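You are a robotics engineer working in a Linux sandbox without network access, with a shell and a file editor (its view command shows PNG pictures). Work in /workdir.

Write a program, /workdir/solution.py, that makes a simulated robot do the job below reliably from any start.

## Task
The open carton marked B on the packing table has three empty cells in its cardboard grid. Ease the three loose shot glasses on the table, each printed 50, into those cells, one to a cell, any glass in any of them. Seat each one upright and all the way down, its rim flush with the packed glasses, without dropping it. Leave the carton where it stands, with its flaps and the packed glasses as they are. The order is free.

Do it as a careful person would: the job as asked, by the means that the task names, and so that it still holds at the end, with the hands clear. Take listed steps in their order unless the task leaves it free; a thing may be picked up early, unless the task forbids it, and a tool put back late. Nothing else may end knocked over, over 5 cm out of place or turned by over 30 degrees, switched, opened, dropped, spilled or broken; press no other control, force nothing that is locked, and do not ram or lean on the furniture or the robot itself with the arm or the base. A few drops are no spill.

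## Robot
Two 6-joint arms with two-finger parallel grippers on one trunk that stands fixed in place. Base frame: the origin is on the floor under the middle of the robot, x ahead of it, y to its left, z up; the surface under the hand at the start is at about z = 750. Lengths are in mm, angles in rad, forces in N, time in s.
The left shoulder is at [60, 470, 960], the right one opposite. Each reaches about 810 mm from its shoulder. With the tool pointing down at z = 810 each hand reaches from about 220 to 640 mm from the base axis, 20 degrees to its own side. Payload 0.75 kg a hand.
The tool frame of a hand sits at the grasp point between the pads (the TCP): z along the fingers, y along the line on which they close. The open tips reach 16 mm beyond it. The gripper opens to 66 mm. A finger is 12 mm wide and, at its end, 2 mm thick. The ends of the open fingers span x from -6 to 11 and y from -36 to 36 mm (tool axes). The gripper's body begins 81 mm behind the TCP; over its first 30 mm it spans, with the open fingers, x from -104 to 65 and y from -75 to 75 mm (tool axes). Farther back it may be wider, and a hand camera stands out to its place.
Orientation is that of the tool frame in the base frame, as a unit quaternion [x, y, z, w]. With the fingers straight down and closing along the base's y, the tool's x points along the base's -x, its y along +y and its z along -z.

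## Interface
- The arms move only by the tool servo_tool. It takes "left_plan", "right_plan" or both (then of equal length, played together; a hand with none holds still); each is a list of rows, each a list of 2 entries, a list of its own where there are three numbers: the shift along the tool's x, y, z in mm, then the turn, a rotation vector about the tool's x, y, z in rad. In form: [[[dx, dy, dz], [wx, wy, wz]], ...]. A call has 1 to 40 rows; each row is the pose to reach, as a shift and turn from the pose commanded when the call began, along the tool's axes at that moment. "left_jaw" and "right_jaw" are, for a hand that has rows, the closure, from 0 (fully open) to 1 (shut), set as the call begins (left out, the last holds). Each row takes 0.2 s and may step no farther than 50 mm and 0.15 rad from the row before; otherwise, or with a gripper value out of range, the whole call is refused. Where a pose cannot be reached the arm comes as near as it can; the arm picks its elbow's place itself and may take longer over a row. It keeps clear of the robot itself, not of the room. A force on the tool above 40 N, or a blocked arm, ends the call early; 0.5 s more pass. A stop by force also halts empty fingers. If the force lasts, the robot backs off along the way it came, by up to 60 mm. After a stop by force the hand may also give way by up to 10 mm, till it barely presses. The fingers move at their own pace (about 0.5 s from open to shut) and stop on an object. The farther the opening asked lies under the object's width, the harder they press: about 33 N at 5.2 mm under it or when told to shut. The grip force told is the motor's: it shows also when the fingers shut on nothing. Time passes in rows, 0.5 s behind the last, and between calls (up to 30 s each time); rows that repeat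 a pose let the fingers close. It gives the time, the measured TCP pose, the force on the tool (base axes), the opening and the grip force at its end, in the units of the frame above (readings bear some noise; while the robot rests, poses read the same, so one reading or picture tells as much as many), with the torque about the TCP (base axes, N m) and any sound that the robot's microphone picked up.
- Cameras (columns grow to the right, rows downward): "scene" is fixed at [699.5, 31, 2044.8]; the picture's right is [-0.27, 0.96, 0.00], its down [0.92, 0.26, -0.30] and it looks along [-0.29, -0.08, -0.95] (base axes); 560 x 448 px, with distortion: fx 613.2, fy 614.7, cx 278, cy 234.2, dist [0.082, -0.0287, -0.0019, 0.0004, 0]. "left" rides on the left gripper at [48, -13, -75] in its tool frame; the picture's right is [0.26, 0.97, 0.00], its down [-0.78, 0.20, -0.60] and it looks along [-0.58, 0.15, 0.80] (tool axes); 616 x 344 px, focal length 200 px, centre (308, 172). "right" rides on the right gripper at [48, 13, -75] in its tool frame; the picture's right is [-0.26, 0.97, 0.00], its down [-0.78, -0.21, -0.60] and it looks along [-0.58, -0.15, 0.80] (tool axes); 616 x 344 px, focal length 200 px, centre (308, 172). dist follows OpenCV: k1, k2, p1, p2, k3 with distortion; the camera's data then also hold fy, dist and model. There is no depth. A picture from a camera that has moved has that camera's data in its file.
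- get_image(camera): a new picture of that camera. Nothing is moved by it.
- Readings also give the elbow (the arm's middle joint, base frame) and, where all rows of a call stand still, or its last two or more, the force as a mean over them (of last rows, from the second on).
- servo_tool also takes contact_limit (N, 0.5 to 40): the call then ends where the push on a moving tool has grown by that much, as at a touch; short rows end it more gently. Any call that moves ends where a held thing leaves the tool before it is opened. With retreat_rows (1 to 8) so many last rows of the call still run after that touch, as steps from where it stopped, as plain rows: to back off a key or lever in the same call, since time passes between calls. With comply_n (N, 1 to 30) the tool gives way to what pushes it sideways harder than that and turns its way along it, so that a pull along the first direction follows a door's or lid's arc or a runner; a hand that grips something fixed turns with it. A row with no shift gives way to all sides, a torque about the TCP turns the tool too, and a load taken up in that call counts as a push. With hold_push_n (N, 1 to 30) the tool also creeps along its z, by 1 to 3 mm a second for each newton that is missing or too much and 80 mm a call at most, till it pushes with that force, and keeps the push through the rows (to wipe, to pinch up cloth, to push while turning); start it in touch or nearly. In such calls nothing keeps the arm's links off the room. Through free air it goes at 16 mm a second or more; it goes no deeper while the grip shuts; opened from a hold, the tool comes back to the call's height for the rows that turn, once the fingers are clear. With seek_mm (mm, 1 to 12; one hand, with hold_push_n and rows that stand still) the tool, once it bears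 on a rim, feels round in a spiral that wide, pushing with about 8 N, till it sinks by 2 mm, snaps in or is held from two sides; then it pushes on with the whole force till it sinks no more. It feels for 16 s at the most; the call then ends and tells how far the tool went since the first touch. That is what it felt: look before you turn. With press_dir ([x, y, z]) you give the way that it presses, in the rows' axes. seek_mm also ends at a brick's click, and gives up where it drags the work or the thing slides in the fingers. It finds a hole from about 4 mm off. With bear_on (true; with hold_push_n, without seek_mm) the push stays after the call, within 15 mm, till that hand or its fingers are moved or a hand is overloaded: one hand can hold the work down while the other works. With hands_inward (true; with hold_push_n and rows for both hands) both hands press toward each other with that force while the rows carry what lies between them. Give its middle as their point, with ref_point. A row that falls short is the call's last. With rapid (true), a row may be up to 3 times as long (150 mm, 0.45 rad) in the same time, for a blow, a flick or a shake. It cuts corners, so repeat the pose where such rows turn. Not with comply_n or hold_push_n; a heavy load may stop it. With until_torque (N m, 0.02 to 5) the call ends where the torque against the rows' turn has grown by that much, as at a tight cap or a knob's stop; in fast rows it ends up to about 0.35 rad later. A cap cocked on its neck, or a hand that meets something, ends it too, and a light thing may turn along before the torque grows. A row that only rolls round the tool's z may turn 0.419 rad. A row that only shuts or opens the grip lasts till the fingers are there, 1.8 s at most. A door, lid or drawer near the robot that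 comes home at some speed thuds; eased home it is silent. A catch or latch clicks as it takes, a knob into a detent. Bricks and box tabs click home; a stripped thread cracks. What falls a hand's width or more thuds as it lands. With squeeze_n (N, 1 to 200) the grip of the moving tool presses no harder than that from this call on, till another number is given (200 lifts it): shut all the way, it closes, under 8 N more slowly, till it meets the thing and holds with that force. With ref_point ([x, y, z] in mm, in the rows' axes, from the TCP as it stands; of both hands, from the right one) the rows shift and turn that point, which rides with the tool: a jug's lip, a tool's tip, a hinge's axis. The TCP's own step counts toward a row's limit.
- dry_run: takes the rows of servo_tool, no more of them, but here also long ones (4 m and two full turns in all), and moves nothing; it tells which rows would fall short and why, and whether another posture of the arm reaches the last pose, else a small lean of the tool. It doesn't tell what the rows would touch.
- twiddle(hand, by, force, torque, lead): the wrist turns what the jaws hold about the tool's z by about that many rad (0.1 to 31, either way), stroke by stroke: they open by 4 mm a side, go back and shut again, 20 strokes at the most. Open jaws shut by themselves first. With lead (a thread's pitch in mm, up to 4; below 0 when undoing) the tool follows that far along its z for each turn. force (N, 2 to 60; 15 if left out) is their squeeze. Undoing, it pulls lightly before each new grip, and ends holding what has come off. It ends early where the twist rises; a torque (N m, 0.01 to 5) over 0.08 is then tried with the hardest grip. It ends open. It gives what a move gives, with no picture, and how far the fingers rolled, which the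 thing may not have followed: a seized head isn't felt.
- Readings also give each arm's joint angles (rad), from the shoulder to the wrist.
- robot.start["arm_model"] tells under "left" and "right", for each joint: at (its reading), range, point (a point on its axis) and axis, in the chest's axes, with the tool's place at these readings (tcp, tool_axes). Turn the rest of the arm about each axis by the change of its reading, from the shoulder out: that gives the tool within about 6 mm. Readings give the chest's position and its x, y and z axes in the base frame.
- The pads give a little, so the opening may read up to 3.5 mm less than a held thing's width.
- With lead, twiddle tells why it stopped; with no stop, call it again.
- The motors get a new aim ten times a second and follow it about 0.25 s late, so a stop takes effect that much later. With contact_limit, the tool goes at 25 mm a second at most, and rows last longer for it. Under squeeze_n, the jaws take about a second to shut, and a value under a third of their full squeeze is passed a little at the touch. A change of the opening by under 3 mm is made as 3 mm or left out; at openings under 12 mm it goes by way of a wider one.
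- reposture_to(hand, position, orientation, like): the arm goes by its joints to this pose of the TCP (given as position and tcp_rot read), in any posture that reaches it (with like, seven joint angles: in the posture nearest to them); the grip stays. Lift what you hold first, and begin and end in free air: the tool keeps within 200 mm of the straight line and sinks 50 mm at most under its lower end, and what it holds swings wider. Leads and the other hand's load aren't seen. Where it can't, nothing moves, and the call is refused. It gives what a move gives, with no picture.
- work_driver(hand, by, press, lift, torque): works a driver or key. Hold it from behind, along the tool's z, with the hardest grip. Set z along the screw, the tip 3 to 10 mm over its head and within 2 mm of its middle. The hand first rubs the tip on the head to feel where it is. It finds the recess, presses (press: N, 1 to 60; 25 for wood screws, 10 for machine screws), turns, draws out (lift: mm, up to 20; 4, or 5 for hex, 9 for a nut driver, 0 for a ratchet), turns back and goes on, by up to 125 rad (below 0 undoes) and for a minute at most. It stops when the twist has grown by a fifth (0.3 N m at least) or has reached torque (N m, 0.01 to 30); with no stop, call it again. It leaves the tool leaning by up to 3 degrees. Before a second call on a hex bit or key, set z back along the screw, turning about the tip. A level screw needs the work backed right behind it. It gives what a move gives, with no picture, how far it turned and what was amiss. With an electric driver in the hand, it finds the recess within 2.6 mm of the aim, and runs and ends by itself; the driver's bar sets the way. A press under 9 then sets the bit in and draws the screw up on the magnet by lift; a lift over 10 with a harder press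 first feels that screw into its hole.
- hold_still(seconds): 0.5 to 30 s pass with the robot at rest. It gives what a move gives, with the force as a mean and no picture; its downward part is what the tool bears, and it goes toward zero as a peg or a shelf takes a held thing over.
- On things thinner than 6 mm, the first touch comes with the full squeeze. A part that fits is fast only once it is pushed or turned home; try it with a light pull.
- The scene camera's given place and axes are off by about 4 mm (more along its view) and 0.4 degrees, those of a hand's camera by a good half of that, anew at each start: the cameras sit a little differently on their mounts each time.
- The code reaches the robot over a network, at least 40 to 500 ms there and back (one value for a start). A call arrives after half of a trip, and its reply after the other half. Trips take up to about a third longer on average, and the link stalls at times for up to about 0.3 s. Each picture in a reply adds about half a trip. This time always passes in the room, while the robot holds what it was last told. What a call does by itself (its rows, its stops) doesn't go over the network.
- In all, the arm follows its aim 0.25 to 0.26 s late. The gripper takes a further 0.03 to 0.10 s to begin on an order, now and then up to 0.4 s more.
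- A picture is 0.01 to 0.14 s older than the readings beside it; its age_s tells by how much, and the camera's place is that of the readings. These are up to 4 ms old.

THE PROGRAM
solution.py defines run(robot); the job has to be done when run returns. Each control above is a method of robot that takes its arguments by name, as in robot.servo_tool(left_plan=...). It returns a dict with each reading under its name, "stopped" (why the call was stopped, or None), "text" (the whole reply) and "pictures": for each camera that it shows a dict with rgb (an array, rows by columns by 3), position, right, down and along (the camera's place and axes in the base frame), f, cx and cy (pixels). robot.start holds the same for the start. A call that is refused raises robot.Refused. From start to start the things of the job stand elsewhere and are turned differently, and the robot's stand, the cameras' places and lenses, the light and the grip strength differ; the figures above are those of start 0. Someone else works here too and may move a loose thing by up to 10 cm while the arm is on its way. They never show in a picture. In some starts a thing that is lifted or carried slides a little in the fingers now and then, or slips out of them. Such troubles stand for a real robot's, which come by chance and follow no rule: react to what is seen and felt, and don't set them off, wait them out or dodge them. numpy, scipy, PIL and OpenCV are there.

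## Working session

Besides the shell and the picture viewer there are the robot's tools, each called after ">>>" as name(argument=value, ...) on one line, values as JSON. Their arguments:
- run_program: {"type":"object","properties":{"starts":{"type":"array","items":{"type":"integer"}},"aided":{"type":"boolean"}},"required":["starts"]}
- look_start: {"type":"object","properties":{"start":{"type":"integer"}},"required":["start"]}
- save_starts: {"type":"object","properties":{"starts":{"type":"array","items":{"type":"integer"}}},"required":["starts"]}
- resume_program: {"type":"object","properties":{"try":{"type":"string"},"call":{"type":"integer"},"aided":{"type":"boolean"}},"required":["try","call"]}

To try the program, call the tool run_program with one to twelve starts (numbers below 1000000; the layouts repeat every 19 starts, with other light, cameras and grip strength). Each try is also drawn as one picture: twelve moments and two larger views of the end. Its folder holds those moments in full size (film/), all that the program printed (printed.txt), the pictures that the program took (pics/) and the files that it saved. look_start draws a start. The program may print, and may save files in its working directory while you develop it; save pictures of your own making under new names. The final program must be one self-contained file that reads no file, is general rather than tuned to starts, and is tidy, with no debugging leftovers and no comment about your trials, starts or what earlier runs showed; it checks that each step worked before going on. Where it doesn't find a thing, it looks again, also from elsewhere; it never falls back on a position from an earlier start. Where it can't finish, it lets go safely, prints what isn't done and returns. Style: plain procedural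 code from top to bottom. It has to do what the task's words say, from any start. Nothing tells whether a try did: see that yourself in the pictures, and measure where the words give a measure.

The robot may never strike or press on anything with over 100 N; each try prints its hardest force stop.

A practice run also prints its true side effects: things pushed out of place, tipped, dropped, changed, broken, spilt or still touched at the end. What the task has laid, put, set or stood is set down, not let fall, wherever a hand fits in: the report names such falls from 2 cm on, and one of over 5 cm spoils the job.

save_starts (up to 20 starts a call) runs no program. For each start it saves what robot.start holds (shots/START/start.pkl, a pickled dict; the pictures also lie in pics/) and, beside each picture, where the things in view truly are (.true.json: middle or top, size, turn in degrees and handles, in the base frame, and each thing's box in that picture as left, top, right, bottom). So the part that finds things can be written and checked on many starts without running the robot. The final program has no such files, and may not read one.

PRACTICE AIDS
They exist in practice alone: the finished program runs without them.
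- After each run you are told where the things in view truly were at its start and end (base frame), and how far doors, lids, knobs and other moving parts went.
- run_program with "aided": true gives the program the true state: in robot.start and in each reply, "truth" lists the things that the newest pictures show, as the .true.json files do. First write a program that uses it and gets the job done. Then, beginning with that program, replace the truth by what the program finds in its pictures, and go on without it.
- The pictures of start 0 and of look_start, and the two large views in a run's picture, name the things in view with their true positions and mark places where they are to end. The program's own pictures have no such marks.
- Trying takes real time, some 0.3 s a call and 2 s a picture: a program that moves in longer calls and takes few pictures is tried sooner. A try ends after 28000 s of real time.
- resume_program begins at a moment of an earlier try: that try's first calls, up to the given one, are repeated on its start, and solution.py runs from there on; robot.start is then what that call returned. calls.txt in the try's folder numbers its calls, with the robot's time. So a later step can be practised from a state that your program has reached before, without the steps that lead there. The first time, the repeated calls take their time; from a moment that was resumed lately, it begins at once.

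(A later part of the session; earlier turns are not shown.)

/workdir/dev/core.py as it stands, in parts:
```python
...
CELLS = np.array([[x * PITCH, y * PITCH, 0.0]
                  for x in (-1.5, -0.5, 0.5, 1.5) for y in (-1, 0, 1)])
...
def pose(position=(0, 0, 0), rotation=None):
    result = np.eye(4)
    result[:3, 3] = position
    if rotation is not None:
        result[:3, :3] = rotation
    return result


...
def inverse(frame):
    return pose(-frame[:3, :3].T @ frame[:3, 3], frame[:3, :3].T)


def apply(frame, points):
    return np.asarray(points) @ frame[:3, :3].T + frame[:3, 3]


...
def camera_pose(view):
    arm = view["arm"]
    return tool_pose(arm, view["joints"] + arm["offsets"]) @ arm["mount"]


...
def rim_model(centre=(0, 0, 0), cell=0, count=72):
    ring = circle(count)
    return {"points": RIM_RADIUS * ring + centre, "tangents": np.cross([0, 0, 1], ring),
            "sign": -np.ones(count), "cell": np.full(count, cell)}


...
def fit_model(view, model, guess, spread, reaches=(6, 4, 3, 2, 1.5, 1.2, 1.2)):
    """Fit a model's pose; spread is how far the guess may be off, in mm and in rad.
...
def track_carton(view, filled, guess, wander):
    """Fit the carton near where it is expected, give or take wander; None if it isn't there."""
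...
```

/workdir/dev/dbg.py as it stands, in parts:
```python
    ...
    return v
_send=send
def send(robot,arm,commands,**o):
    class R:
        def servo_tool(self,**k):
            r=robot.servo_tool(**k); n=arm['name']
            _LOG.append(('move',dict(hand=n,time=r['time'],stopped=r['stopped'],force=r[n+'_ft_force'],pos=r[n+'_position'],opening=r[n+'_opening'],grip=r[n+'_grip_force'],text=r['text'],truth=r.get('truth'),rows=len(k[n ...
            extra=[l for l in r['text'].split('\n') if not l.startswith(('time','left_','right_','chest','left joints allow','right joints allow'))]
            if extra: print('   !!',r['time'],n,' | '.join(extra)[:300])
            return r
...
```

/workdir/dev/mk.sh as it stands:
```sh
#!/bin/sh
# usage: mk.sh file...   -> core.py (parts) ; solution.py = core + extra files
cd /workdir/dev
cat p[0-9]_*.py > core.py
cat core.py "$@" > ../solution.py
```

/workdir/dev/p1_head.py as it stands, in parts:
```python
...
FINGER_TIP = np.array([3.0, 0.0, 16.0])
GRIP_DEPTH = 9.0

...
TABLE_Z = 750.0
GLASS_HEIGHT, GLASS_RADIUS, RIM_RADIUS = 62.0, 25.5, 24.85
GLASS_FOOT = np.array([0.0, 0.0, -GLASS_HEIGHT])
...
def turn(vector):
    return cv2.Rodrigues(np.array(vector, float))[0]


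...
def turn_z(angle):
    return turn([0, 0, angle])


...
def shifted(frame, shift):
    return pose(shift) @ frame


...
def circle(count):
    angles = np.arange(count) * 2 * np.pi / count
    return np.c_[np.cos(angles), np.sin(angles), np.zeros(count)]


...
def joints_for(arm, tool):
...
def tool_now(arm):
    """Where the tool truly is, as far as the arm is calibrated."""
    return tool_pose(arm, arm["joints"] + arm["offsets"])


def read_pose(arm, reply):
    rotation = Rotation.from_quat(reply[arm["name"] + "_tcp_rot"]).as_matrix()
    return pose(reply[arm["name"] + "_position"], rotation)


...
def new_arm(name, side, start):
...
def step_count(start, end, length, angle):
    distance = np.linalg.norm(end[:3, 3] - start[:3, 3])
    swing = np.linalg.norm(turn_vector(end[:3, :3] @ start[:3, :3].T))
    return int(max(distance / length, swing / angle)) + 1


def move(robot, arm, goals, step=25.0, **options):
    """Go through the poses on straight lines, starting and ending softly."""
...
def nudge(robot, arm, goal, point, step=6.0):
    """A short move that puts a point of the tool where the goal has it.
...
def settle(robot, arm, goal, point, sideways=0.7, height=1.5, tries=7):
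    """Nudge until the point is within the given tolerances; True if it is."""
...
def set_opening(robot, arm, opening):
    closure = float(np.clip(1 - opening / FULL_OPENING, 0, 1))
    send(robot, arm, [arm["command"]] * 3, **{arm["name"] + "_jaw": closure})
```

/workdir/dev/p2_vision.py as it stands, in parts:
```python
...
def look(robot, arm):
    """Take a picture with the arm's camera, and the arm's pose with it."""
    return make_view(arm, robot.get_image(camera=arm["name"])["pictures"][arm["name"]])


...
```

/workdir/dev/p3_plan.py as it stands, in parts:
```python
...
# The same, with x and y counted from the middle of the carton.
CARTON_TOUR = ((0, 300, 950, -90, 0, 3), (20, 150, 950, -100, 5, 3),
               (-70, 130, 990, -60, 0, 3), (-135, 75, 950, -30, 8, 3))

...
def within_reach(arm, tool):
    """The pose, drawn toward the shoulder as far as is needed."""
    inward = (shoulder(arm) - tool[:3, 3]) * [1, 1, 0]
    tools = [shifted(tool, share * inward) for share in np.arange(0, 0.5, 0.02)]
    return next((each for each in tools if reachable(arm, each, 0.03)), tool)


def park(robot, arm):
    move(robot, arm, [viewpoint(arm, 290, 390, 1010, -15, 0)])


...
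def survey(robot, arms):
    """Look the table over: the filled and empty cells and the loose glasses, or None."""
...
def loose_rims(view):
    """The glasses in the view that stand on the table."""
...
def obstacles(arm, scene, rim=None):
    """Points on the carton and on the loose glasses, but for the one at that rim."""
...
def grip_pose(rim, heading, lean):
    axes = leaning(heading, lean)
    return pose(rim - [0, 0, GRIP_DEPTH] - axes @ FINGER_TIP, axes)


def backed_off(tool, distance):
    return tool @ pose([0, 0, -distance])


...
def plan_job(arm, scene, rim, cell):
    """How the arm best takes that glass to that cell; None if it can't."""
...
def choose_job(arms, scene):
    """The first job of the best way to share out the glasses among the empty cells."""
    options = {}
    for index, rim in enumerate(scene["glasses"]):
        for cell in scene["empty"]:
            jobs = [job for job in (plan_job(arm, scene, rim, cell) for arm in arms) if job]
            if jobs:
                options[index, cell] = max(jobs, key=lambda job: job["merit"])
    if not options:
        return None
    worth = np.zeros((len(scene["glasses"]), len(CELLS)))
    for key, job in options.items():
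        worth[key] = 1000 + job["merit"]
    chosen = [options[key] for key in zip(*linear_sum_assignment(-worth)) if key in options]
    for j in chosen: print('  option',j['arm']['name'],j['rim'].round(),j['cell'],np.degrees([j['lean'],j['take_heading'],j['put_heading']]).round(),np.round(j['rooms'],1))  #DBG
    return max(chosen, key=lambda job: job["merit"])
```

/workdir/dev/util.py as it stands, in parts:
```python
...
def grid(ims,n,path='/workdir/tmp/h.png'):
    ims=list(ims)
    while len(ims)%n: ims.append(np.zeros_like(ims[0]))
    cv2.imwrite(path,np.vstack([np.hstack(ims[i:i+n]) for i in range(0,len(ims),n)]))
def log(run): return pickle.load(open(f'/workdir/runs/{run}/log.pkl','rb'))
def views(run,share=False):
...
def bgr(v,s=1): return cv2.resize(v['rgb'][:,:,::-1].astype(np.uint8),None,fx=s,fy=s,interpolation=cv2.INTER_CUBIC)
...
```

```bash
cd /workdir/dev && python3 - <<'EOF'
from util import *
V=views('007_start1')
print(len(V),[ (v['id'],v['stack'][:3]) for v in V][-16:])
grid([bgr(v) for v in V[-15:]],3)
for t,d in log('007_start1')[-40:]:
    if t=='move': print(d['time'],d['pos'],d['force'],d['opening'],d['grip'],d['rows'])
EOF
```

```text
33 [(38, ['look', 'tour', 'survey']), (41, ['look', 'run', 'run']), (45, ['look', 'run', 'run']), (48, ['look', 'run', 'run']), (50, ['look', 'run', 'run']), (52, ['look', 'run', 'run']), (54, ['look', 'run', 'run']), (59, ['look', 'run', 'run']), (61, ['look', 'run', 'run']), (63, ['look', 'run', 'run']), (65, ['look', 'run', 'run']), (67, ['look', 'run', 'run']), (69, ['look', 'run', 'run']), (71, ['look', 'run', 'run']), (73, ['look', 'run', 'run']), (75, ['look', 'run', 'run'])]
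67.8 [236.8, -5.5, 953.6] [2.7, -4.6, 4.0] 3.1 0.1 10
72.7 [286.1, 387.9, 1012.3] [11.3, -5.6, 0.7] 3.1 0.0 20
88.0 [259.1, -389.1, 899.1] [0.2, 0.2, 8.6] 65.9 0.1 9
90.6 [256.6, -386.3, 849.0] [3.1, -1.2, 9.0] 65.9 0.0 8
91.9 [254.9, -386.9, 845.5] [-8.3, -2.5, 2.9] 65.9 0.0 3
93.2 [257.7, -386.4, 847.1] [0.0, 1.0, -6.9] 65.9 0.0 3
95.2 [259.0, -386.0, 823.0] [1.6, 3.0, 8.2] 65.9 0.1 6
96.5 [257.1, -388.5, 817.5] [2.9, 0.6, 9.0] 65.9 0.1 3
98.2 [257.1, -389.0, 817.3] [2.6, 2.1, 11.7] 49.4 32.8 3
101.2 [251.9, -388.6, 919.1] [1.7, 2.3, -12.0] 49.4 33.5 11
105.3 [398.7, -138.6, 908.0] [-10.9, -11.0, 0.4] 49.4 32.8 16
106.9 [398.1, -133.9, 903.5] [13.9, 12.6, 0.4] 49.4 33.1 3
108.2 [395.5, -136.4, 898.9] [16.5, 16.5, -2.3] 49.4 32.8 3
109.5 [395.7, -137.2, 902.3] [0.0, 0.7, -9.5] 49.4 33.6 3
110.7 [396.0, -137.0, 902.7] [-1.0, -0.7, -3.9] 49.4 32.9 3
112.3 [396.0, -136.8, 903.3] [1.8, 1.7, -3.1] 49.4 33.0 3
115.1 [399.7, -133.6, 886.1] [1.9, 3.3, 5.9] 49.4 32.8 9
118.2 [396.8, -136.0, 846.9] [2.0, 3.4, 6.0] 49.4 32.7 10
120.4 [398.2, -137.6, 830.1] [4.0, 2.6, 5.9] 49.4 33.2 6
122.2 [396.3, -137.4, 827.0] [-13.1, -11.6, 3.0] 49.4 33.1 4
124.1 [396.3, -137.1, 826.9] [-12.5, -13.2, 11.5] 49.4 32.9 4
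125.8 [397.2, -136.0, 827.5] [-5.5, -6.1, 14.6] 55.2 0.1 3
129.0 [392.9, -137.0, 879.9] [-0.8, -1.4, -9.9] 55.2 0.0 12
132.9 [288.9, -381.1, 1019.2] [12.8, 6.3, 2.9] 55.2 0.1 15
```

View /workdir/tmp/h.png

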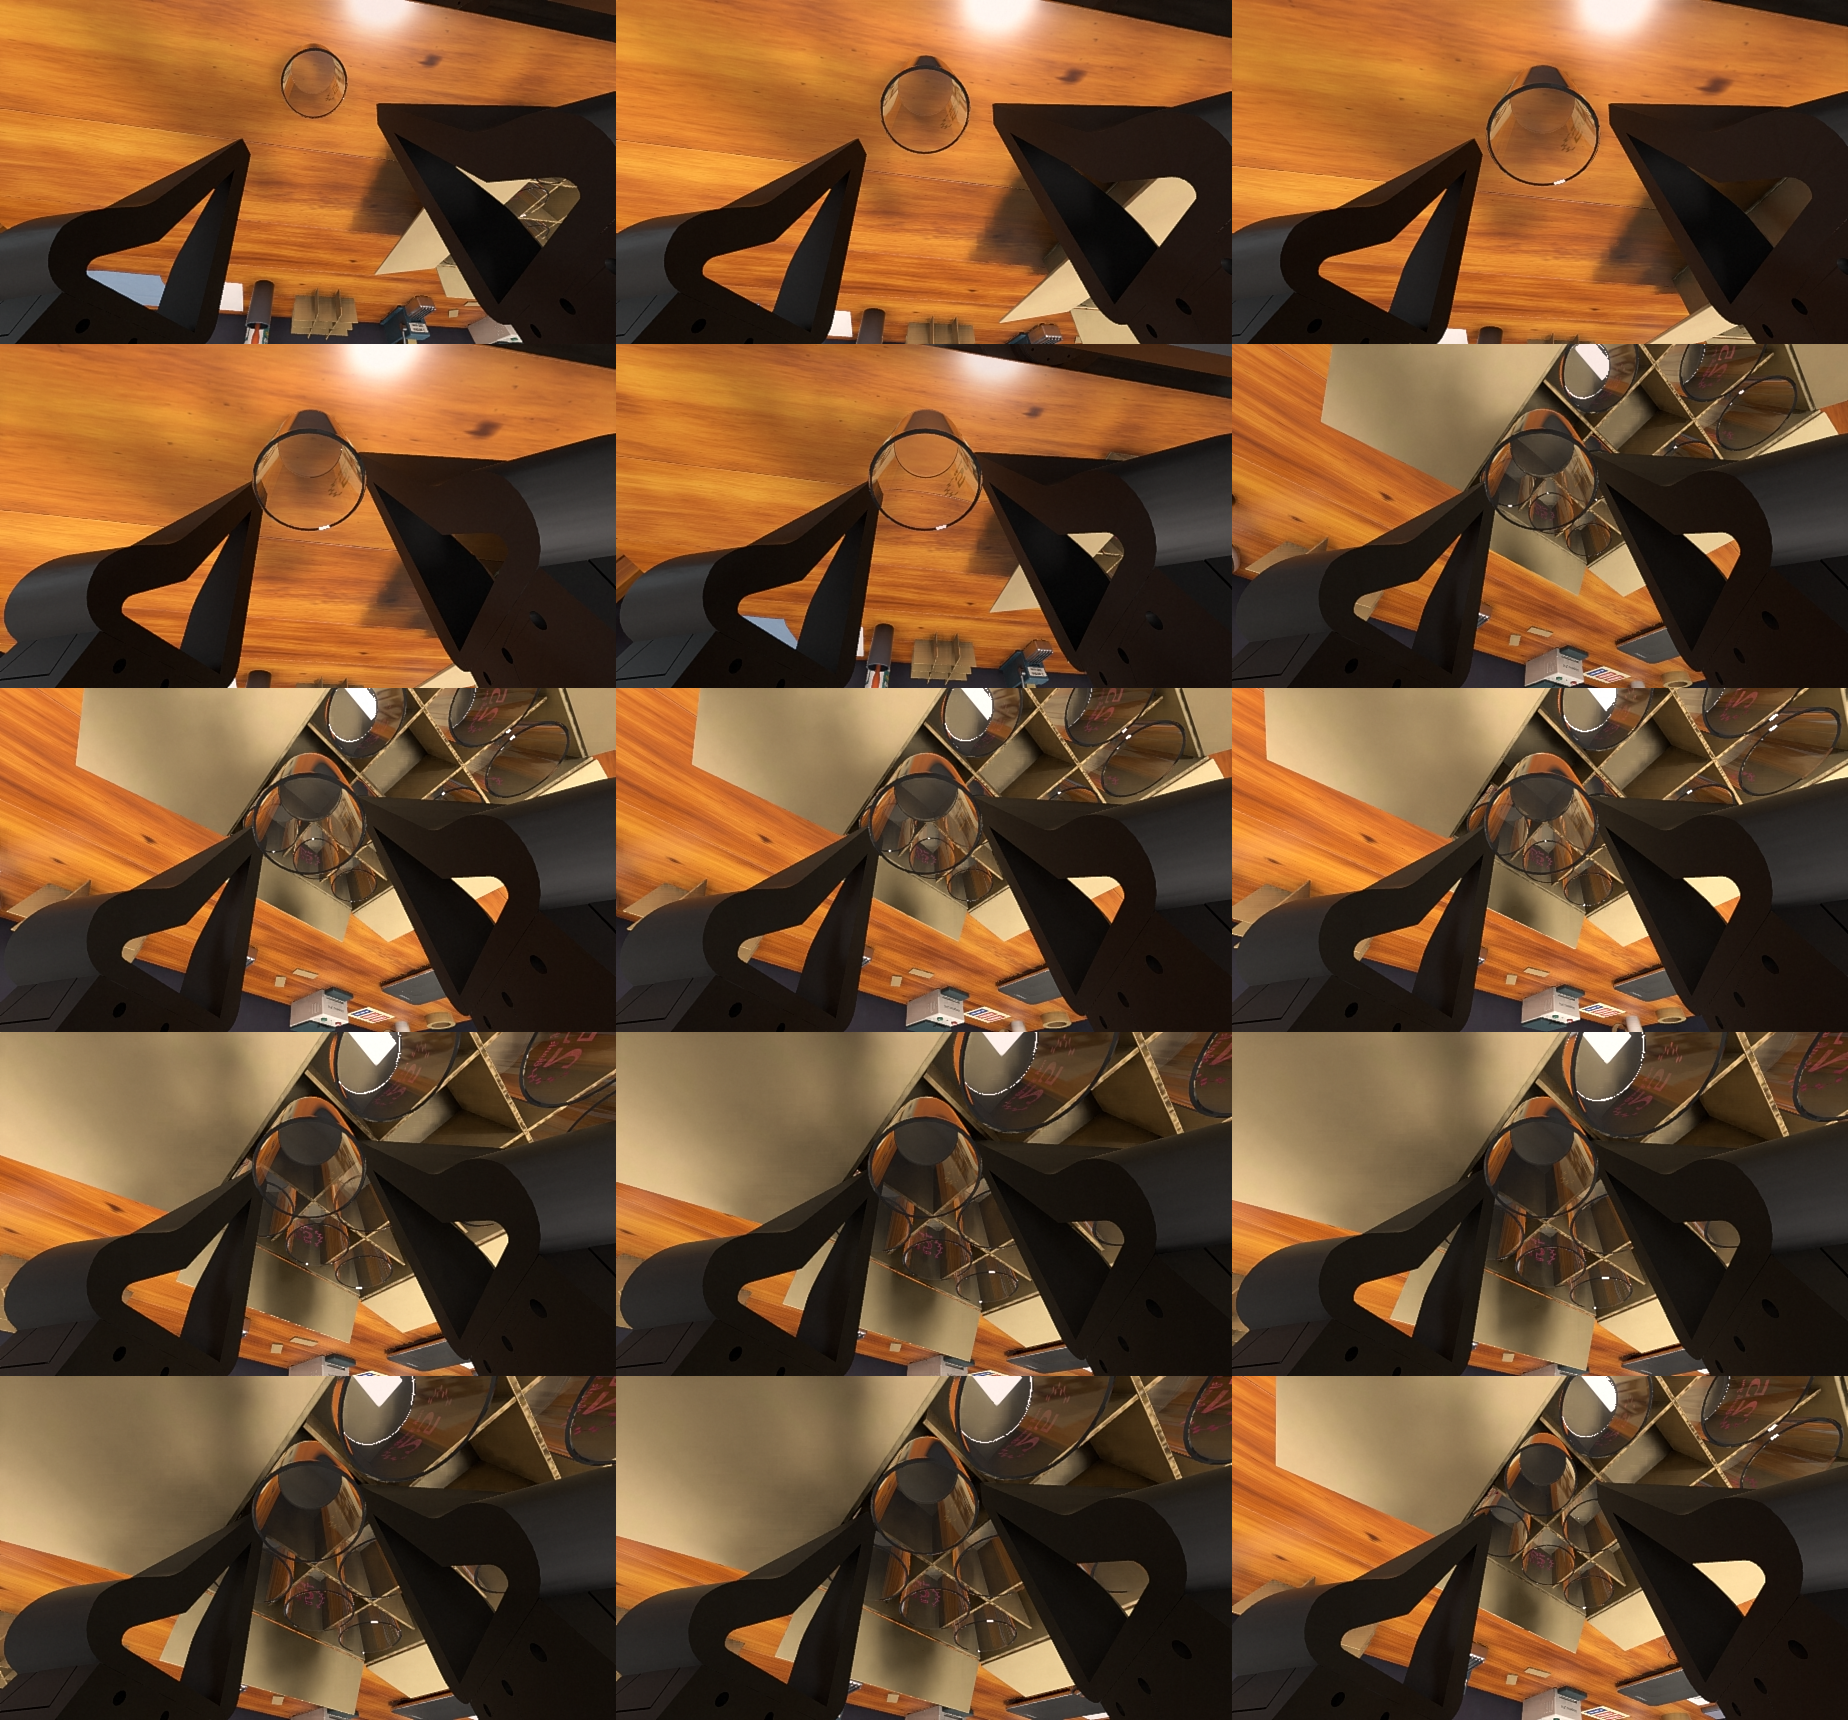

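```bash
cd /workdir/dev && python3 - <<'EOF'
from util import *
import core
from core import *
V=views('007_start1')
grid([cv2.resize(bgr(v),None,fx=.75,fy=.75,interpolation=cv2.INTER_AREA) for v in V[:18]],4)
filled=[0,1,2,3,5,7,9,10,11]
for v in V[23:]:
    arm=v['arm']
    c=track_carton(v,filled,arm['carton'],6)
    if not c: continue
    out=[]
    for cell in filled:
        m=rim_model(CELLS[cell])
        f=fit_model(v,rim_model(),c['pose']@pose(CELLS[cell]),(3,0.002),(2,1.5,1.2,1.2))
        if f['count']>50: 
            r=apply(inverse(c['pose']),f['pose'][:3,3])-CELLS[cell]
            out.append((cell,r.round(1).tolist()))
    print(v['id'],round(camera_pose(v)[2,3]-815),out)
EOF
```

```text
54 166 [(11, [0.8, 1.7, -1.4])]
59 160 []
61 160 []
63 141 []
65 103 [(11, [1.1, 1.8, -1.0])]
67 85 [(11, [1.3, 2.1, -0.8])]
69 83 [(11, [1.2, 2.0, -0.6])]
71 83 [(11, [1.1, 1.8, -0.6])]
73 83 [(11, [1.4, 1.5, -0.5])]
75 137 [(10, [1.8, 1.4, -2.0])]
```

View /workdir/tmp/h.png

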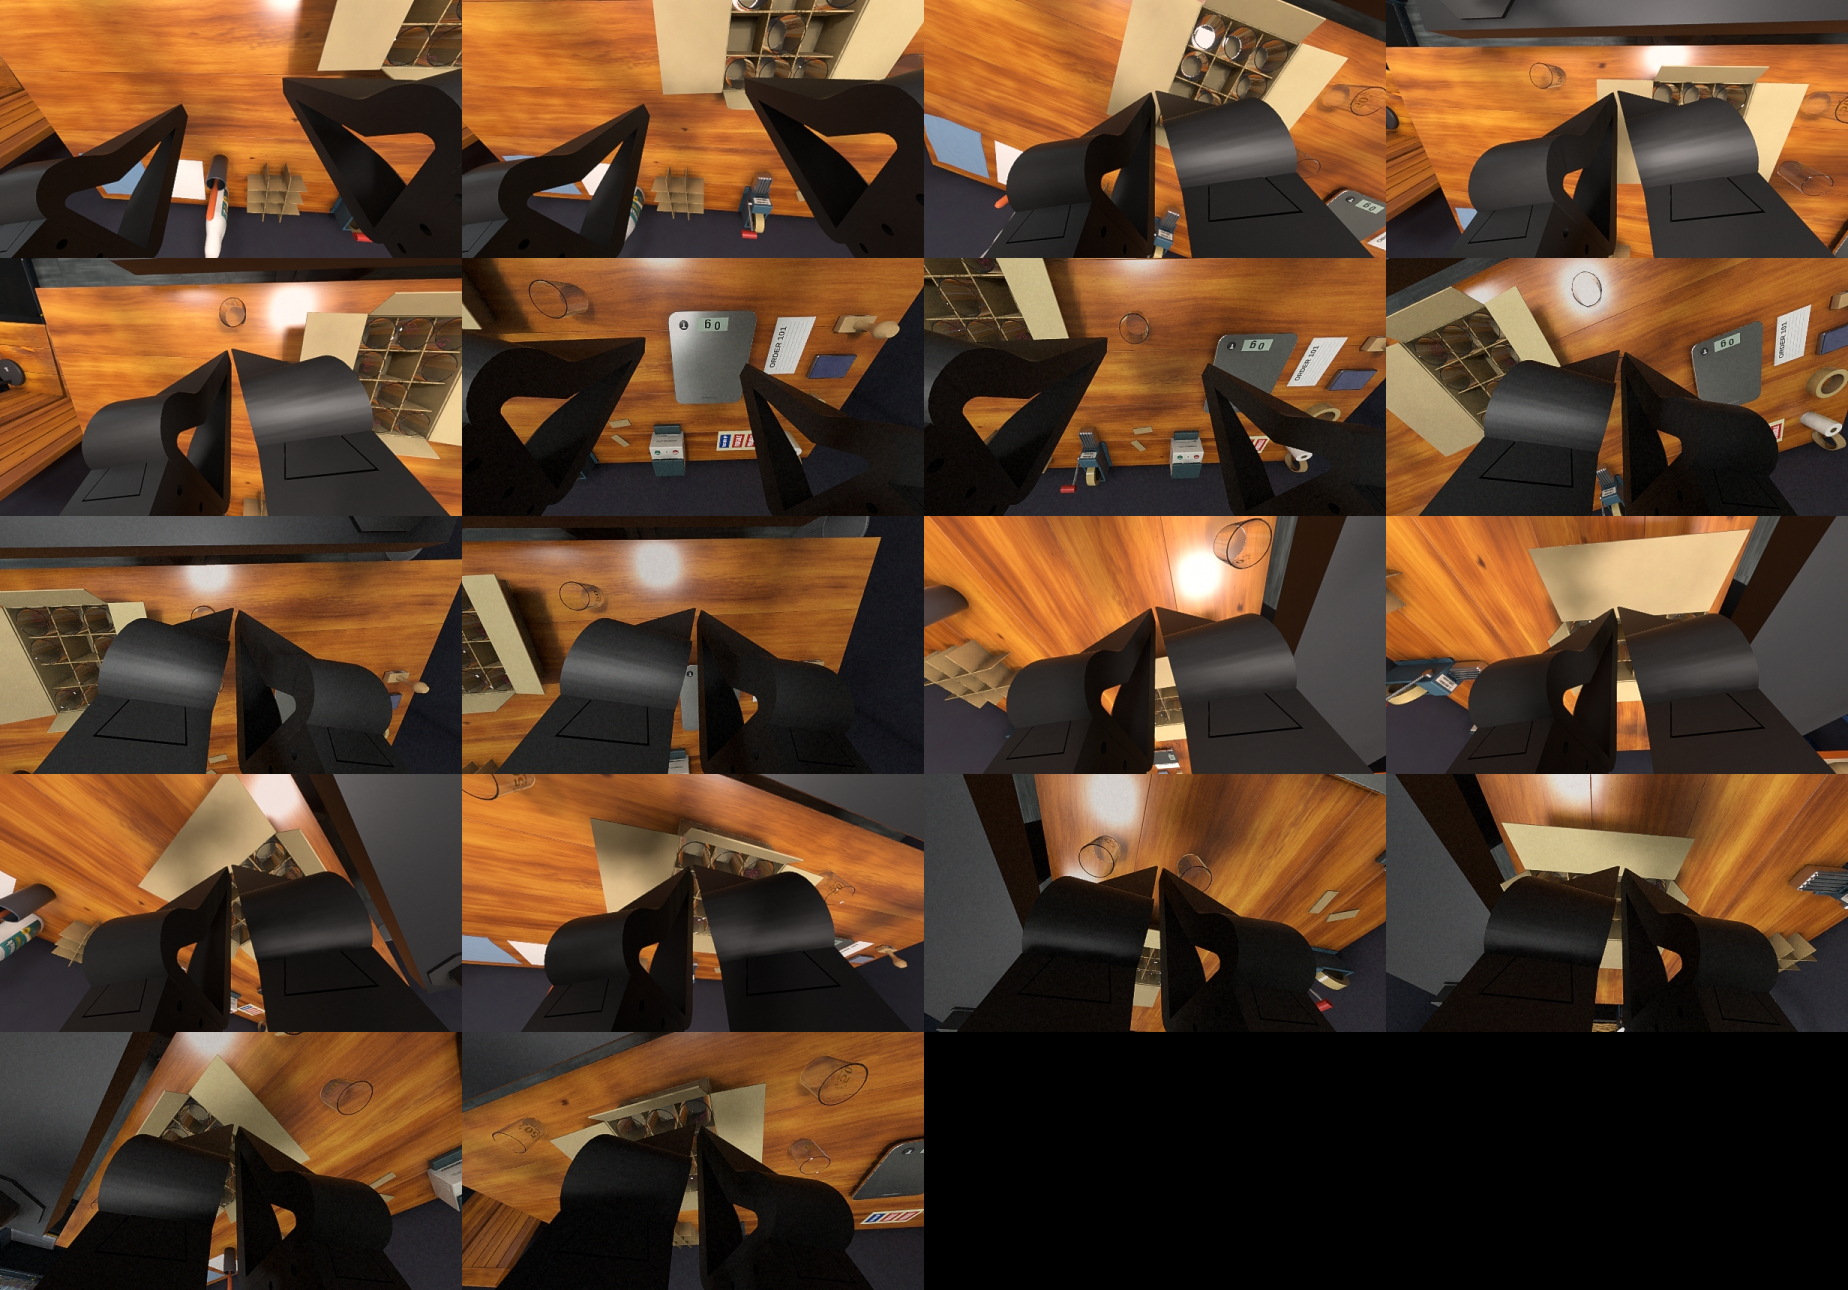

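```bash
cd /workdir/dev && python3 - <<'EOF'
s=open('p1_head.py').read()
s=s.replace("62.0, 25.5, 24.85","62.0, 25.5, 24.3").replace("GRIP_DEPTH = 9.0","GRIP_DEPTH = 7.5")
open('p1_head.py','w').write(s.rstrip()+'\n\n\n')
s=open('p2_vision.py').read()
open('p2_vision.py','w').write(s.rstrip()+'\n\n\n')
s=open('p3_plan.py').read()
s=s.replace("""CARTON_TOUR = ((0, 300, 950, -90, 0, 3), (20, 150, 950, -100, 5, 3),
               (-70, 130, 990, -60, 0, 3), (-135, 75, 950, -30, 8, 3))""","""CARTON_TOUR = ((0, 220, 950, -90, 12, 66), (15, 70, 950, -100, 15, 66),
               (-15, 30, 980, -60, 5, 66), (-75, 35, 940, -25, 20, 66))""")
open('p3_plan.py','w').write(s)
s=open('dbg.py').read()
s=s.replace("rows=len(k[n+'_plan']))))","rows=len(k[n+'_plan']),cmd=joints_for(arm,commands[-1]),got=joints_for(arm,read_pose(arm,r)),stack=_stack())))")
s=s.replace("_send=send","def _stack():\n    import sys\n    fr=sys._getframe(4); names=[]\n    while fr is not None and len(names)<5: names.append(fr.f_code.co_name); fr=fr.f_back\n    return names\n_send=send")
open('dbg.py','w').write(s)
EOF
cat > p4_job.py <<'EOF'
# -------------------------------------------------------------------- taking

def see_rim(view, guess, spread):
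    """The pose of the rim that is expected at the guess; None if it isn't seen there."""
    fits = [fit_model(view, rim_model(), guess, spread, reaches)
            for reaches in ((3, 2, 1.5, 1.2, 1.2), (10, 7, 4, 3, 2, 1.5, 1.2, 1.2))]
    best = max(fits, key=lambda fit: fit["count"])
    return best["pose"] if best["count"] >= 26 and best["share"] > 0.6 else None


def note_glasses(scene, view):
    """Bring the scene's glasses up to date with those in the view, and give these."""
    rims = [fit["pose"][:3, 3] for fit in loose_rims(view)]
    scene["glasses"] = rims + [old for old in scene["glasses"]
                               if all(np.linalg.norm(old - rim) > 35 for rim in rims)]
    return rims


def forget_glass(scene, rim):
    scene["glasses"] = [old for old in scene["glasses"] if np.linalg.norm(old - rim) > 35]


def job_grip(job):
    return grip_pose(job["rim"], job["take_heading"], job["lean"])


def come_over(robot, job, scene):
    """Hover over the job's glass and plan anew by a near look; None if the glass is gone."""
    arm = job["arm"]
    for _ in range(4):
        hover = backed_off(job_grip(job), 70)
        move(robot, arm, [within_reach(arm, shifted(hover, [0, 0, 45])), hover],
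             **{arm["name"] + "_jaw": 0.0})
        rims = note_glasses(scene, look(robot, arm))
        rim = min(rims, key=lambda each: np.linalg.norm(each - job["rim"]), default=None)
        print('  over',job['rim'],'sees',rims)  #DBG
        if rim is None or np.linalg.norm(rim - job["rim"]) > 35:
            return None
        job = plan_job(arm, scene, rim, job["cell"])
        if job is None:
            return None
        if step_count(hover, backed_off(job_grip(job), 70), 20.0, 0.2) == 1:
            return job
        rise(robot, arm)
    return None


def rise(robot, arm):
    """Draw the hand back along its fingers and up, above all that is on the table."""
    tool = tool_now(arm)
    back = backed_off(tool, max(arm["table_z"] + 145 - tool[2, 3], 0))
    up = shifted(back, [0, 0, max(arm["table_z"] + 185 - back[2, 3], 0)])
    move(robot, arm, [back, within_reach(arm, up)], step=15)


def close_on(robot, job):
    """Come down round the glass and grip it; its pose in the tool's frame, or None."""
    arm = job["arm"]
    for backs in ((32,), (18, 9, 4, 1)):
        for back in backs:
            goal = backed_off(job_grip(job), back)
            if back == 32:
                move(robot, arm, [goal], step=12)
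            else:
                nudge(robot, arm, goal, FINGER_TIP)
            print('   near',back,apply(tool_now(arm),FINGER_TIP)-apply(goal,FINGER_TIP))  #DBG
        rim = see_rim(look(robot, arm), pose(job["rim"]), (5, 0.01))
        print('  rim',None if rim is None else rim[:3,3]-job['rim'])  #DBG
        if rim is None or np.linalg.norm(rim[:3, 3] - job["rim"]) > 6:
            return None
        job["rim"] = rim[:3, 3]
    settle(robot, arm, job_grip(job), FINGER_TIP, 1.2, 1.2)
    set_opening(robot, arm, 0)
    return see_held(look(robot, arm), inverse(tool_now(arm)) @ pose(job["rim"]))


def see_held(view, held):
    """The pose in the tool's frame of the glass between the fingers; None if there is none."""
    arm = view["arm"]
    tool = tool_now(arm)
    rim = see_rim(view, tool @ held, (4, 0.04))
    if rim is None or not 42 < arm["opening"] < 56:
        print('  not held',rim is None,arm['opening'])  #DBG
        return None
    print('  held',apply(inverse(tool),rim[:3,3]),'depth %.1f'%grip_depth(inverse(tool)@rim),'axis',np.degrees(rim[:2,2]),arm['opening'])  #DBG
    return inverse(tool) @ rim


def grip_depth(held):
    return -apply(inverse(held), FINGER_TIP)[2]


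# ------------------------------------------------------------------ carrying

def way_out(arm, scene, rim):
    """The shortest level shift that brings a glass out from under the flaps."""
    points = obstacles(arm, scene, rim)
    points = points[np.linalg.norm(points - rim, axis=1) < 150]
    if not len(points):
        return np.zeros(3)
    above = points[:, 2] > rim[2] + 8

    def room(shift, among):
        return np.linalg.norm((among - rim - shift)[:, :2], axis=1).min(initial=1e3)

    for shift in (length * way for length in range(0, 80, 4) for way in circle(24)):
        if room(shift, points[above]) > GLASS_RADIUS + 10 and all(
                room(share * shift, points[~above]) > GLASS_RADIUS + 1 for share in (0.5, 1)):
            return shift
    return np.zeros(3)


def carry_path(arm, scene, job, held):
    """Tool poses that carry the glass upright, over all that is in the way, to its cell."""
    start = tool_now(arm) @ held
    seat = apply(arm["carton"], CELLS[job["cell"]])
    rims = np.linspace(start[:3, 3], seat, 12)
    points = obstacles(arm, scene, job["rim"])
    gaps = np.linalg.norm(points[:, None, :2] - rims[None, :, :2], axis=2).min(axis=1)
    rims[:, 2] = points[gaps < GLASS_RADIUS + 18, 2].max() + GLASS_HEIGHT + 20
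    swings = np.linspace(0, job["put_heading"] - job["take_heading"], len(rims))
    return [pose(rim, turn_z(swing) @ start[:3, :3]) @ inverse(held)
            for rim, swing in zip(rims, swings)]


def carry(robot, job, scene, held):
    """Lift the glass and bring it over its cell; its pose in the hand, or None if it is lost."""
    arm = job["arm"]
    shift = way_out(arm, scene, job["rim"])
    if shift.any():
        print('  way out',shift)  #DBG
        clear = shifted(tool_now(arm), [0, 0, 6])
        settle(robot, arm, clear, FINGER_TIP, 4.0, 2.5, 3)
        if not move(robot, arm, [shifted(clear, shift)], step=6):
            return None
    path = carry_path(arm, scene, job, held)
    for part in (path[:1], path[1:]):
        if not move(robot, arm, part, step=20):
            return None
        held = see_held(look(robot, arm), held)
        if held is None:
            return None
    return held


# ------------------------------------------------------------------- seating

def measure(robot, arm, scene, held):
    """Look at the held glass and the carton; the glass's pose in the hand, or None."""
    view = look(robot, arm)
    fit = track_carton(view, scene["filled"], arm["carton"], 6)
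    print('  carton',fit and (fit['count'],fit['pose'][:3,3]-arm['carton'][:3,3],np.degrees(fit['pose'][:2,2])))  #DBG
    if fit:
        arm["carton"] = fit["pose"]
    return see_held(view, held)


def over_cell(arm, cell, held, height):
    """The tool pose that has the glass upright on the cell's axis, that far above its seat."""
    glass = tool_now(arm) @ held
    upright = turn(np.cross(glass[:3, 2], [0, 0, 1])) @ glass[:3, :3]
    return pose(apply(arm["carton"], CELLS[cell]) + [0, 0, height], upright) @ inverse(held)


def glass_place(arm, cell, held):
    """How high the glass is above its seat, and how far its foot is off the cell's axis."""
    glass, seat = tool_now(arm) @ held, apply(arm["carton"], CELLS[cell])
    return glass[2, 3] - seat[2], np.linalg.norm((apply(glass, GLASS_FOOT) - seat)[:2])


def lower(robot, arm, cell, held, height):
    point = apply(held, GLASS_FOOT * np.clip(height / GLASS_HEIGHT, 0, 1))
    goal = over_cell(arm, cell, held, height)
    nudge(robot, arm, goal, point, step=4)
    print('   low %.1f'%height,apply(tool_now(arm),point)-apply(goal,point))  #DBG
    return glass_place(arm, cell, held)


def seat_glass(robot, job, scene, held):
    """Ease the glass into its cell and let go; True if it went in."""
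    arm, cell = job["arm"], job["cell"]
    lower(robot, arm, cell, held, 88)
    held = measure(robot, arm, scene, held)
    if held is None:
        return False
    height, off = lower(robot, arm, cell, held, 80)
    for _ in range(30):
        if height < 46:
            break
        if height > 74:
            goal = max(height - 6, 72)
        elif off < 1.5 or height < 54:
            goal = height - 7
        else:
            goal = height - 0.5
        height, off = lower(robot, arm, cell, held, goal)
    measure(robot, arm, scene, held)
    for goal in (30, 16, 8, 3, 0, -1):
        lead = arm["lead"]
        height, off = lower(robot, arm, cell, held, goal)
        if height > goal + 2:
            arm["lead"] = lead
    measure(robot, arm, scene, held)
    print('  release at',glass_place(arm,cell,held))  #DBG
    set_opening(robot, arm, arm["opening"] + 5)
    move(robot, arm, [shifted(tool_now(arm), [0, 0, 22])], step=4)
    move(robot, arm, [backed_off(tool_now(arm), 45)], step=15, **{arm["name"] + "_jaw": 0.0})
    view = look(robot, arm)
    fit = track_carton(view, scene["filled"], arm["carton"], 6)
    rim = fit and see_rim(view, fit["pose"] @ pose(CELLS[cell]), (3, 0.02))
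    print('  seated',None if rim is None else apply(inverse(fit['pose']),rim[:3,3])-CELLS[cell])  #DBG
    return rim is not None


def run(robot):
    arms = [new_arm("right", -1, robot.start), new_arm("left", 1, robot.start)]
    scene = survey(robot, arms)
    for _ in range(5):
        job = choose_job(arms, scene)
        if job is None:
            break
        arm, rim = job["arm"], job["rim"]
        job = come_over(robot, job, scene)
        held = job and close_on(robot, job)
        if held is not None:
            held = carry(robot, job, scene, held)
        if held is not None and seat_glass(robot, job, scene, held):
            scene["empty"].remove(job["cell"])
            scene["filled"].append(job["cell"])
        else:
            print("FAILED")
            look(robot, arm)
            return
        forget_glass(scene, rim)
        rise(robot, arm)
        park(robot, arm)
EOF
sed -i "s/^    for j in chosen: print/    for j in [max(chosen, key=lambda job: job['merit'])]: print/" p3_plan.py
./mk.sh dbg.py
```

```text
(no output)
```

>>> run_program(starts=[1], aided=true)

```text
start 1: the program ran to its end; ended at 151 s after 86 calls; force stops 0; side effects: none; picture: runs/008_start1/film.png
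truly, at the start (base frame, mm): glass middle [295.0, 161.0, 781.0], turned 180.0 degrees; carton B top [370.0, -84.0, 753.0], turned 180.0 degrees; glass middle [255.0, -390.0, 781.0], turned 178.0 degrees; glass middle [447.0, 167.0, 781.0], turned -96.0 degrees; carton b narrow flap middle [370.0, 32.0, 826.0], turned to 170.0 degrees (shut 0.0, open 170.0); carton b wide flap middle [370.0, -217.0, 829.0], turned to 170.0 degrees (shut 0.0, open 170.0); glass middle [342.0, -29.0, 784.0], turned 37.0 degrees; glass middle [452.0, -29.0, 784.0], turned 33.0 degrees; glass middle [342.0, -139.0, 784.0], turned -173.0 degrees; carton b far dust flap middle [488.0, -84.0, 836.0], turned to 112.0 degrees (shut 0.0, open 125.0); glass middle [452.0, -139.0, 784.0], turned -33.0 degrees; glass middle [287.0, -29.0, 784.0], turned 120.0 degrees; glass middle [287.0, -139.0, 784.0], turned -18.0 degrees; carton b near dust flap middle [248.0, -84.0, 834.0], turned to 125.0 degrees (shut 0.0, open 125.0); divider middle [370.0, -84.0, 781.0], turned 180.0 degrees; glass middle [397.0, -84.0, 784.0], turned -118.0 degrees
truly, at the end (base frame, mm): glass middle [295.0, 161.0, 781.0], turned 180.0 degrees; carton B top [372.0, -87.0, 753.0], turned -180.0 degrees; glass middle [399.0, -141.0, 784.0], turned -151.0 degrees; glass middle [447.0, 167.0, 781.0], turned -96.0 degrees; carton b wide flap middle [373.0, -220.0, 829.0], turned to 170.0 degrees (shut 0.0, open 170.0); divider middle [372.0, -87.0, 781.0], turned -179.0 degrees; glass middle [399.0, -86.0, 784.0], turned -118.0 degrees; glass middle [344.0, -141.0, 784.0], turned -173.0 degrees; carton b far dust flap middle [491.0, -87.0, 836.0], turned to 112.0 degrees (shut 0.0, open 125.0); glass middle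 [454.0, -141.0, 784.0], turned -33.0 degrees; carton middle [372.0, -87.0, 784.0], turned -180.0 degrees; glass middle [454.0, -86.0, 784.0], turned 96.0 degrees; glass middle [289.0, -141.0, 784.0], turned -18.0 degrees; glass middle [344.0, -32.0, 784.0], turned 38.0 degrees; glass middle [289.0, -86.0, 784.0], turned -144.0 degrees; glass middle [454.0, -31.0, 784.0], turned 33.0 degrees
truly, parts that move: carton b narrow flap turns from 0 (shut) to 170 (open) degrees: 170 at the start, 170 to 170 on the way, 170 at the end; carton b wide flap turns from 0 (shut) to 170 (open) degrees: 170 at the start, 170 to 170 on the way, 170 at the end; carton b far dust flap turns from 0 (shut) to 125 (open) degrees: 112 at the start, 112 to 112 on the way, 112 at the end; carton b near dust flap turns from 0 (shut) to 125 (open) degrees: 125 at the start, 125 to 125 on the way, 125 at the end; parcel scale tare button slides from 0 (shut) to 2 (open) mm: -0 at the start, -0 to -0 on the way, -0 at the end
calib right [338, 313, 247] [  0.   2.   2. -45.  11.  16.] [371.74 -91.68 816.73] -0.7 [-2.51 -1.58  0.28]
calib left [247, 201] [ -0.   1.   0. -14. -18. -16.] [371.93 -82.29 815.03] -0.1 [-2.24 -0.56  0.9 ]
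calib right [491, 473, 461, 452, 338, 313, 247] [ -0.   2.   3. -45.   9.  16.] [372.13 -91.44 816.16] -0.7 [-2.51 -1.58  0.28]
calib left [506, 504, 450, 435, 247, 201] [ -0.  -3.   2. -15. -18.  -5.] [375.23 -81.03 815.49] 0.5 [-2.24 -0.56  0.9 ]
cells 248/316 280/349 317/364 287/411 38/449 325/423 37/397 322/423 44/423 232/340 265/349 235/318
glasses [(array([ 253., -395.,  813.]), 175), (array([451., 170., 816.]), 438), (array([298., 163., 813.]), 259)]
  option right [ 253. -395.  813.] 6 [ 0. 19. 50.] [53.8  0.2]
  over [ 253.2  -394.98  812.83] sees [array([ 252.43, -395.28,  812.38])]
   near 32 [-0.68  0.56  0.09]
  rim [-0.06  0.03  0.54]
   near 18 [0.31 1.41 0.05]
   near 9 [-0.61  0.7  -0.17]
   near 4 [ 0.1  -0.12  0.24]
   near 1 [-0.07  0.25 -0.22]
  rim [-0.01  0.08 -0.09]
  held [ 2.01 -0.07  9.4 ] depth 6.6 axis [-0.09  0.24] 48.9
  held [ 2.03 -0.02  9.27] depth 6.7 axis [-0.07  0.34] 48.9
  held [ 2.02 -0.03  9.35] depth 6.7 axis [-0.38  1.05] 48.9
   low 88.0 [2.05 2.64 3.52]
  carton (273, array([ 0.19,  0.02, -0.09]), array([ 0.33, -0.34]))
  held [ 2.01 -0.03  9.3 ] depth 6.7 axis [-0.11 -0.16] 48.9
   low 80.0 [-0.92 -0.29 -1.03]
   low 73.0 [-0.04  0.49  1.3 ]
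   low 72.0 [-0.71 -0.28 -0.7 ]
   low 64.3 [ 0.85 -0.42  0.6 ]
   low 57.9 [ 0.28 -0.28 -0.49]
   low 50.4 [-0.47 -0.5  -1.91]
   low 41.5 [-0.02 -0.11  1.9 ]
  carton (205, array([-0.22,  0.35, -0.28]), array([ 0.1 , -0.26]))
  held [ 2.27 -0.    8.66] depth 7.4 axis [0.82 0.17] 48.9
   low 30.0 [-0.    1.05 -0.07]
   low 16.0 [-0.79 -0.14  0.16]
   low 8.0 [0.05 0.38 0.66]
   low 3.0 [-0.24 -0.88 -0.13]
   low 0.0 [0.98 0.51 0.44]
   low -1.0 [0.98 0.61 1.34]
  carton (154, array([ 0.  ,  0.28, -0.52]), array([-0.06, -0.2 ]))
  held [ 1.97 -0.05  9.43] depth 6.6 axis [-0.34 -0.08] 48.9
  release at (np.float64(0.9702624274254958), np.float64(1.4807217444405043))
  seated None
FAILED
```

```bash
cd /workdir/dev && cat > show.py <<'EOF'
import sys
from util import *
run=sys.argv[1]; a=int(sys.argv[2]); b=int(sys.argv[3]) if len(sys.argv)>3 else None
L=list(enumerate(log(run)))[a:b]
for i,(t,d) in L:
    if t=='move':
        tr=d.get('truth'); c=''
        if tr:
            th=tr['things'] if isinstance(tr,dict) else tr
            c=[x['top'][:2] for x in th if x['name']=='carton B']
        print(i,d['time'],d['hand'][0],d['stack'][1:3],d['pos'],'F',d['force'],'op',d['opening'],'trail',((d['cmd']-d['got'])*1e3).round().astype(int),c)
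    else: print(i,'view',d['stack'][1])
EOF
python3 show.py 008_start1 -40; python3 - <<'EOF'
import sys; sys.path.insert(0,'/workdir/dev')
from util import *
V=views('008_start1'); grid([bgr(v,1.5) for v in V[-2:]],2)
EOF
```

```text
46 98.8 r ['nudge', 'close_on'] [255.8, -387.1, 831.2] F [1.4, 2.8, 8.2] op 65.9 trail [-6 13 11 -1 -6 -3] [[370.0, -84.0]]
47 100.0 r ['nudge', 'close_on'] [256.6, -388.1, 826.6] F [0.8, 1.5, 9.0] op 65.9 trail [ -6  12  14  -2 -11  -7] [[370.0, -84.0]]
48 101.3 r ['nudge', 'close_on'] [256.4, -388.0, 823.2] F [2.6, 2.1, 8.1] op 65.9 trail [-1 15  9 -7 -4  5] [[370.0, -84.0]]
49 view close_on
50 102.8 r ['nudge', 'settle'] [255.2, -388.7, 821.5] F [-6.8, -0.5, 6.2] op 65.9 trail [  2  15  -2 -10  -3  10] [[370.0, -84.0]]
51 104.0 r ['nudge', 'settle'] [255.4, -388.5, 821.4] F [-9.1, -2.1, 5.1] op 65.9 trail [  1  18  -6 -10  -3  16] [[370.0, -84.0]]
52 105.2 r ['nudge', 'settle'] [256.6, -389.0, 820.9] F [-10.3, -5.7, 5.4] op 65.9 trail [ 2 15 -6 -7 -3 10] [[370.0, -84.0]]
53 106.5 r ['nudge', 'settle'] [257.7, -387.4, 821.2] F [8.4, 3.0, -8.5] op 65.9 trail [  3 -14   2  -8   4  12] [[370.0, -84.0]]
54 107.7 r ['nudge', 'settle'] [258.2, -387.4, 822.4] F [10.5, 4.7, -9.1] op 65.9 trail [ -1 -13   7  -6   2   9] [[370.0, -84.0]]
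55 109.0 r ['nudge', 'settle'] [256.0, -388.8, 822.6] F [7.5, 2.2, -8.4] op 65.9 trail [  0 -10   7  -6   0   5] [[370.0, -84.0]]
56 110.2 r ['nudge', 'settle'] [255.7, -388.4, 822.6] F [-5.9, -3.2, -0.5] op 65.9 trail [  5  11  -1 -10  -2  11] [[370.0, -84.0]]
57 111.7 r ['close_on', 'run'] [255.7, -387.9, 822.8] F [-3.7, -1.1, 0.1] op 48.9 trail [-1 11  0 -3 -4  1] [[370.0, -84.0]]
58 view close_on
59 114.4 r ['move', 'carry'] [252.3, -386.6, 929.8] F [2.0, 1.0, -12.5] op 48.9 trail [ -1  -8 -11  -1   5  -2] [[370.0, -84.0]]
60 view carry
61 119.4 r ['move', 'carry'] [372.8, -176.3, 931.3] F [-13.2, -12.6, -3.8] op 48.9 trail [  32  154 -233   -4   84  -57] [[370.0, -84.0]]
62 121.1 r ['move', 'carry'] [396.1, -137.2, 930.3] F [-14.9, -14.2, -4.6] op 48.9 trail [  1  10 -10   3   5  -8] [[370.0, -84.0]]
63 view carry
64 123.1 r ['nudge', 'lower'] [398.3, -134.6, 918.9] F [2.1, 2.9, 5.6] op 48.9 trail [ -3   5  16   8 -14  -3] [[370.0, -84.0]]
65 view measure
66 125.4 r ['nudge', 'lower'] [395.9, -137.6, 905.7] F [2.0, 2.8, 5.9] op 48.9 trail [-3  7  8  6 -8 -1] [[370.0, -84.0]]
67 126.8 r ['nudge', 'lower'] [396.7, -136.9, 901.0] F [2.7, 3.4, 6.2] op 48.9 trail [-4 10  8  7 -8  1] [[370.0, -84.0]]
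68 128.0 r ['nudge', 'lower'] [396.5, -137.3, 898.0] F [-6.0, -3.7, 3.8] op 48.9 trail [ -5   8   3   6 -10  -3] [[370.0, -84.0]]
69 129.5 r ['nudge', 'lower'] [397.9, -137.6, 891.6] F [1.2, 2.7, 6.0] op 48.9 trail [ -4   7  14   7 -13  -2] [[370.0, -84.0]]
70 130.9 r ['nudge', 'lower'] [397.4, -137.5, 884.1] F [3.2, 2.1, 6.0] op 48.9 trail [  0   4  16   6 -14  -2] [[370.0, -84.0]]
71 132.4 r ['nudge', 'lower'] [396.6, -138.0, 875.2] F [4.1, 4.3, 5.1] op 48.9 trail [ 1  6  6  5 -4  0] [[370.0, -84.0]]
72 133.8 r ['nudge', 'lower'] [397.1, -137.6, 870.1] F [-0.2, -0.5, 4.8] op 48.9 trail [ 1 11  4  5 -4  1] [[370.0, -84.0]]
73 view measure
74 136.1 r ['nudge', 'lower'] [397.2, -135.9, 856.5] F [1.3, 0.2, 5.8] op 48.9 trail [  2   6  13   4 -11   0] [[370.0, -84.0]]
75 138.0 r ['nudge', 'lower'] [396.4, -137.2, 842.7] F [2.6, 2.4, 4.7] op 48.9 trail [ -3   8  10   7 -11  -4] [[370.0, -84.0]]
76 139.6 r ['nudge', 'lower'] [397.3, -136.7, 835.2] F [2.4, 2.8, 5.6] op 48.9 trail [ -4   8  13   6 -14  -3] [[370.0, -84.0]]
77 141.1 r ['nudge', 'lower'] [397.1, -138.0, 829.4] F [1.0, 1.6, 6.6] op 48.9 trail [ -2  10   9   6 -12  -4] [[370.0, -84.0]]
78 142.3 r ['nudge', 'lower'] [398.3, -136.7, 827.0] F [-1.3, -3.4, 6.7] op 48.9 trail [ 1 15 -4  6  2 -5] [[370.0, -84.0]]
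79 143.6 r ['nudge', 'lower'] [398.3, -136.6, 826.9] F [-1.2, -0.7, 8.0] op 48.9 trail [ 2 16  4  6  2 -5] [[370.0, -84.0]]
80 view measure
81 145.4 r ['seat_glass', 'run'] [397.0, -135.5, 826.4] F [-1.7, -1.4, 7.4] op 54.2 trail [-1 14  6  2 -1 -5] [[371.0, -86.0]]
82 147.9 r ['move', 'seat_glass'] [394.7, -137.5, 833.8] F [-1.0, -1.5, -10.2] op 54.0 trail [ -2 -37   0   7  -4  -1] [[371.0, -86.0]]
83 150.1 r ['move', 'seat_glass'] [394.6, -136.9, 881.1] F [-1.4, -1.6, -8.6] op 65.9 trail [  1 -30  -5   2  -3   2] [[372.0, -87.0]]
84 view seat_glass
85 view run
```

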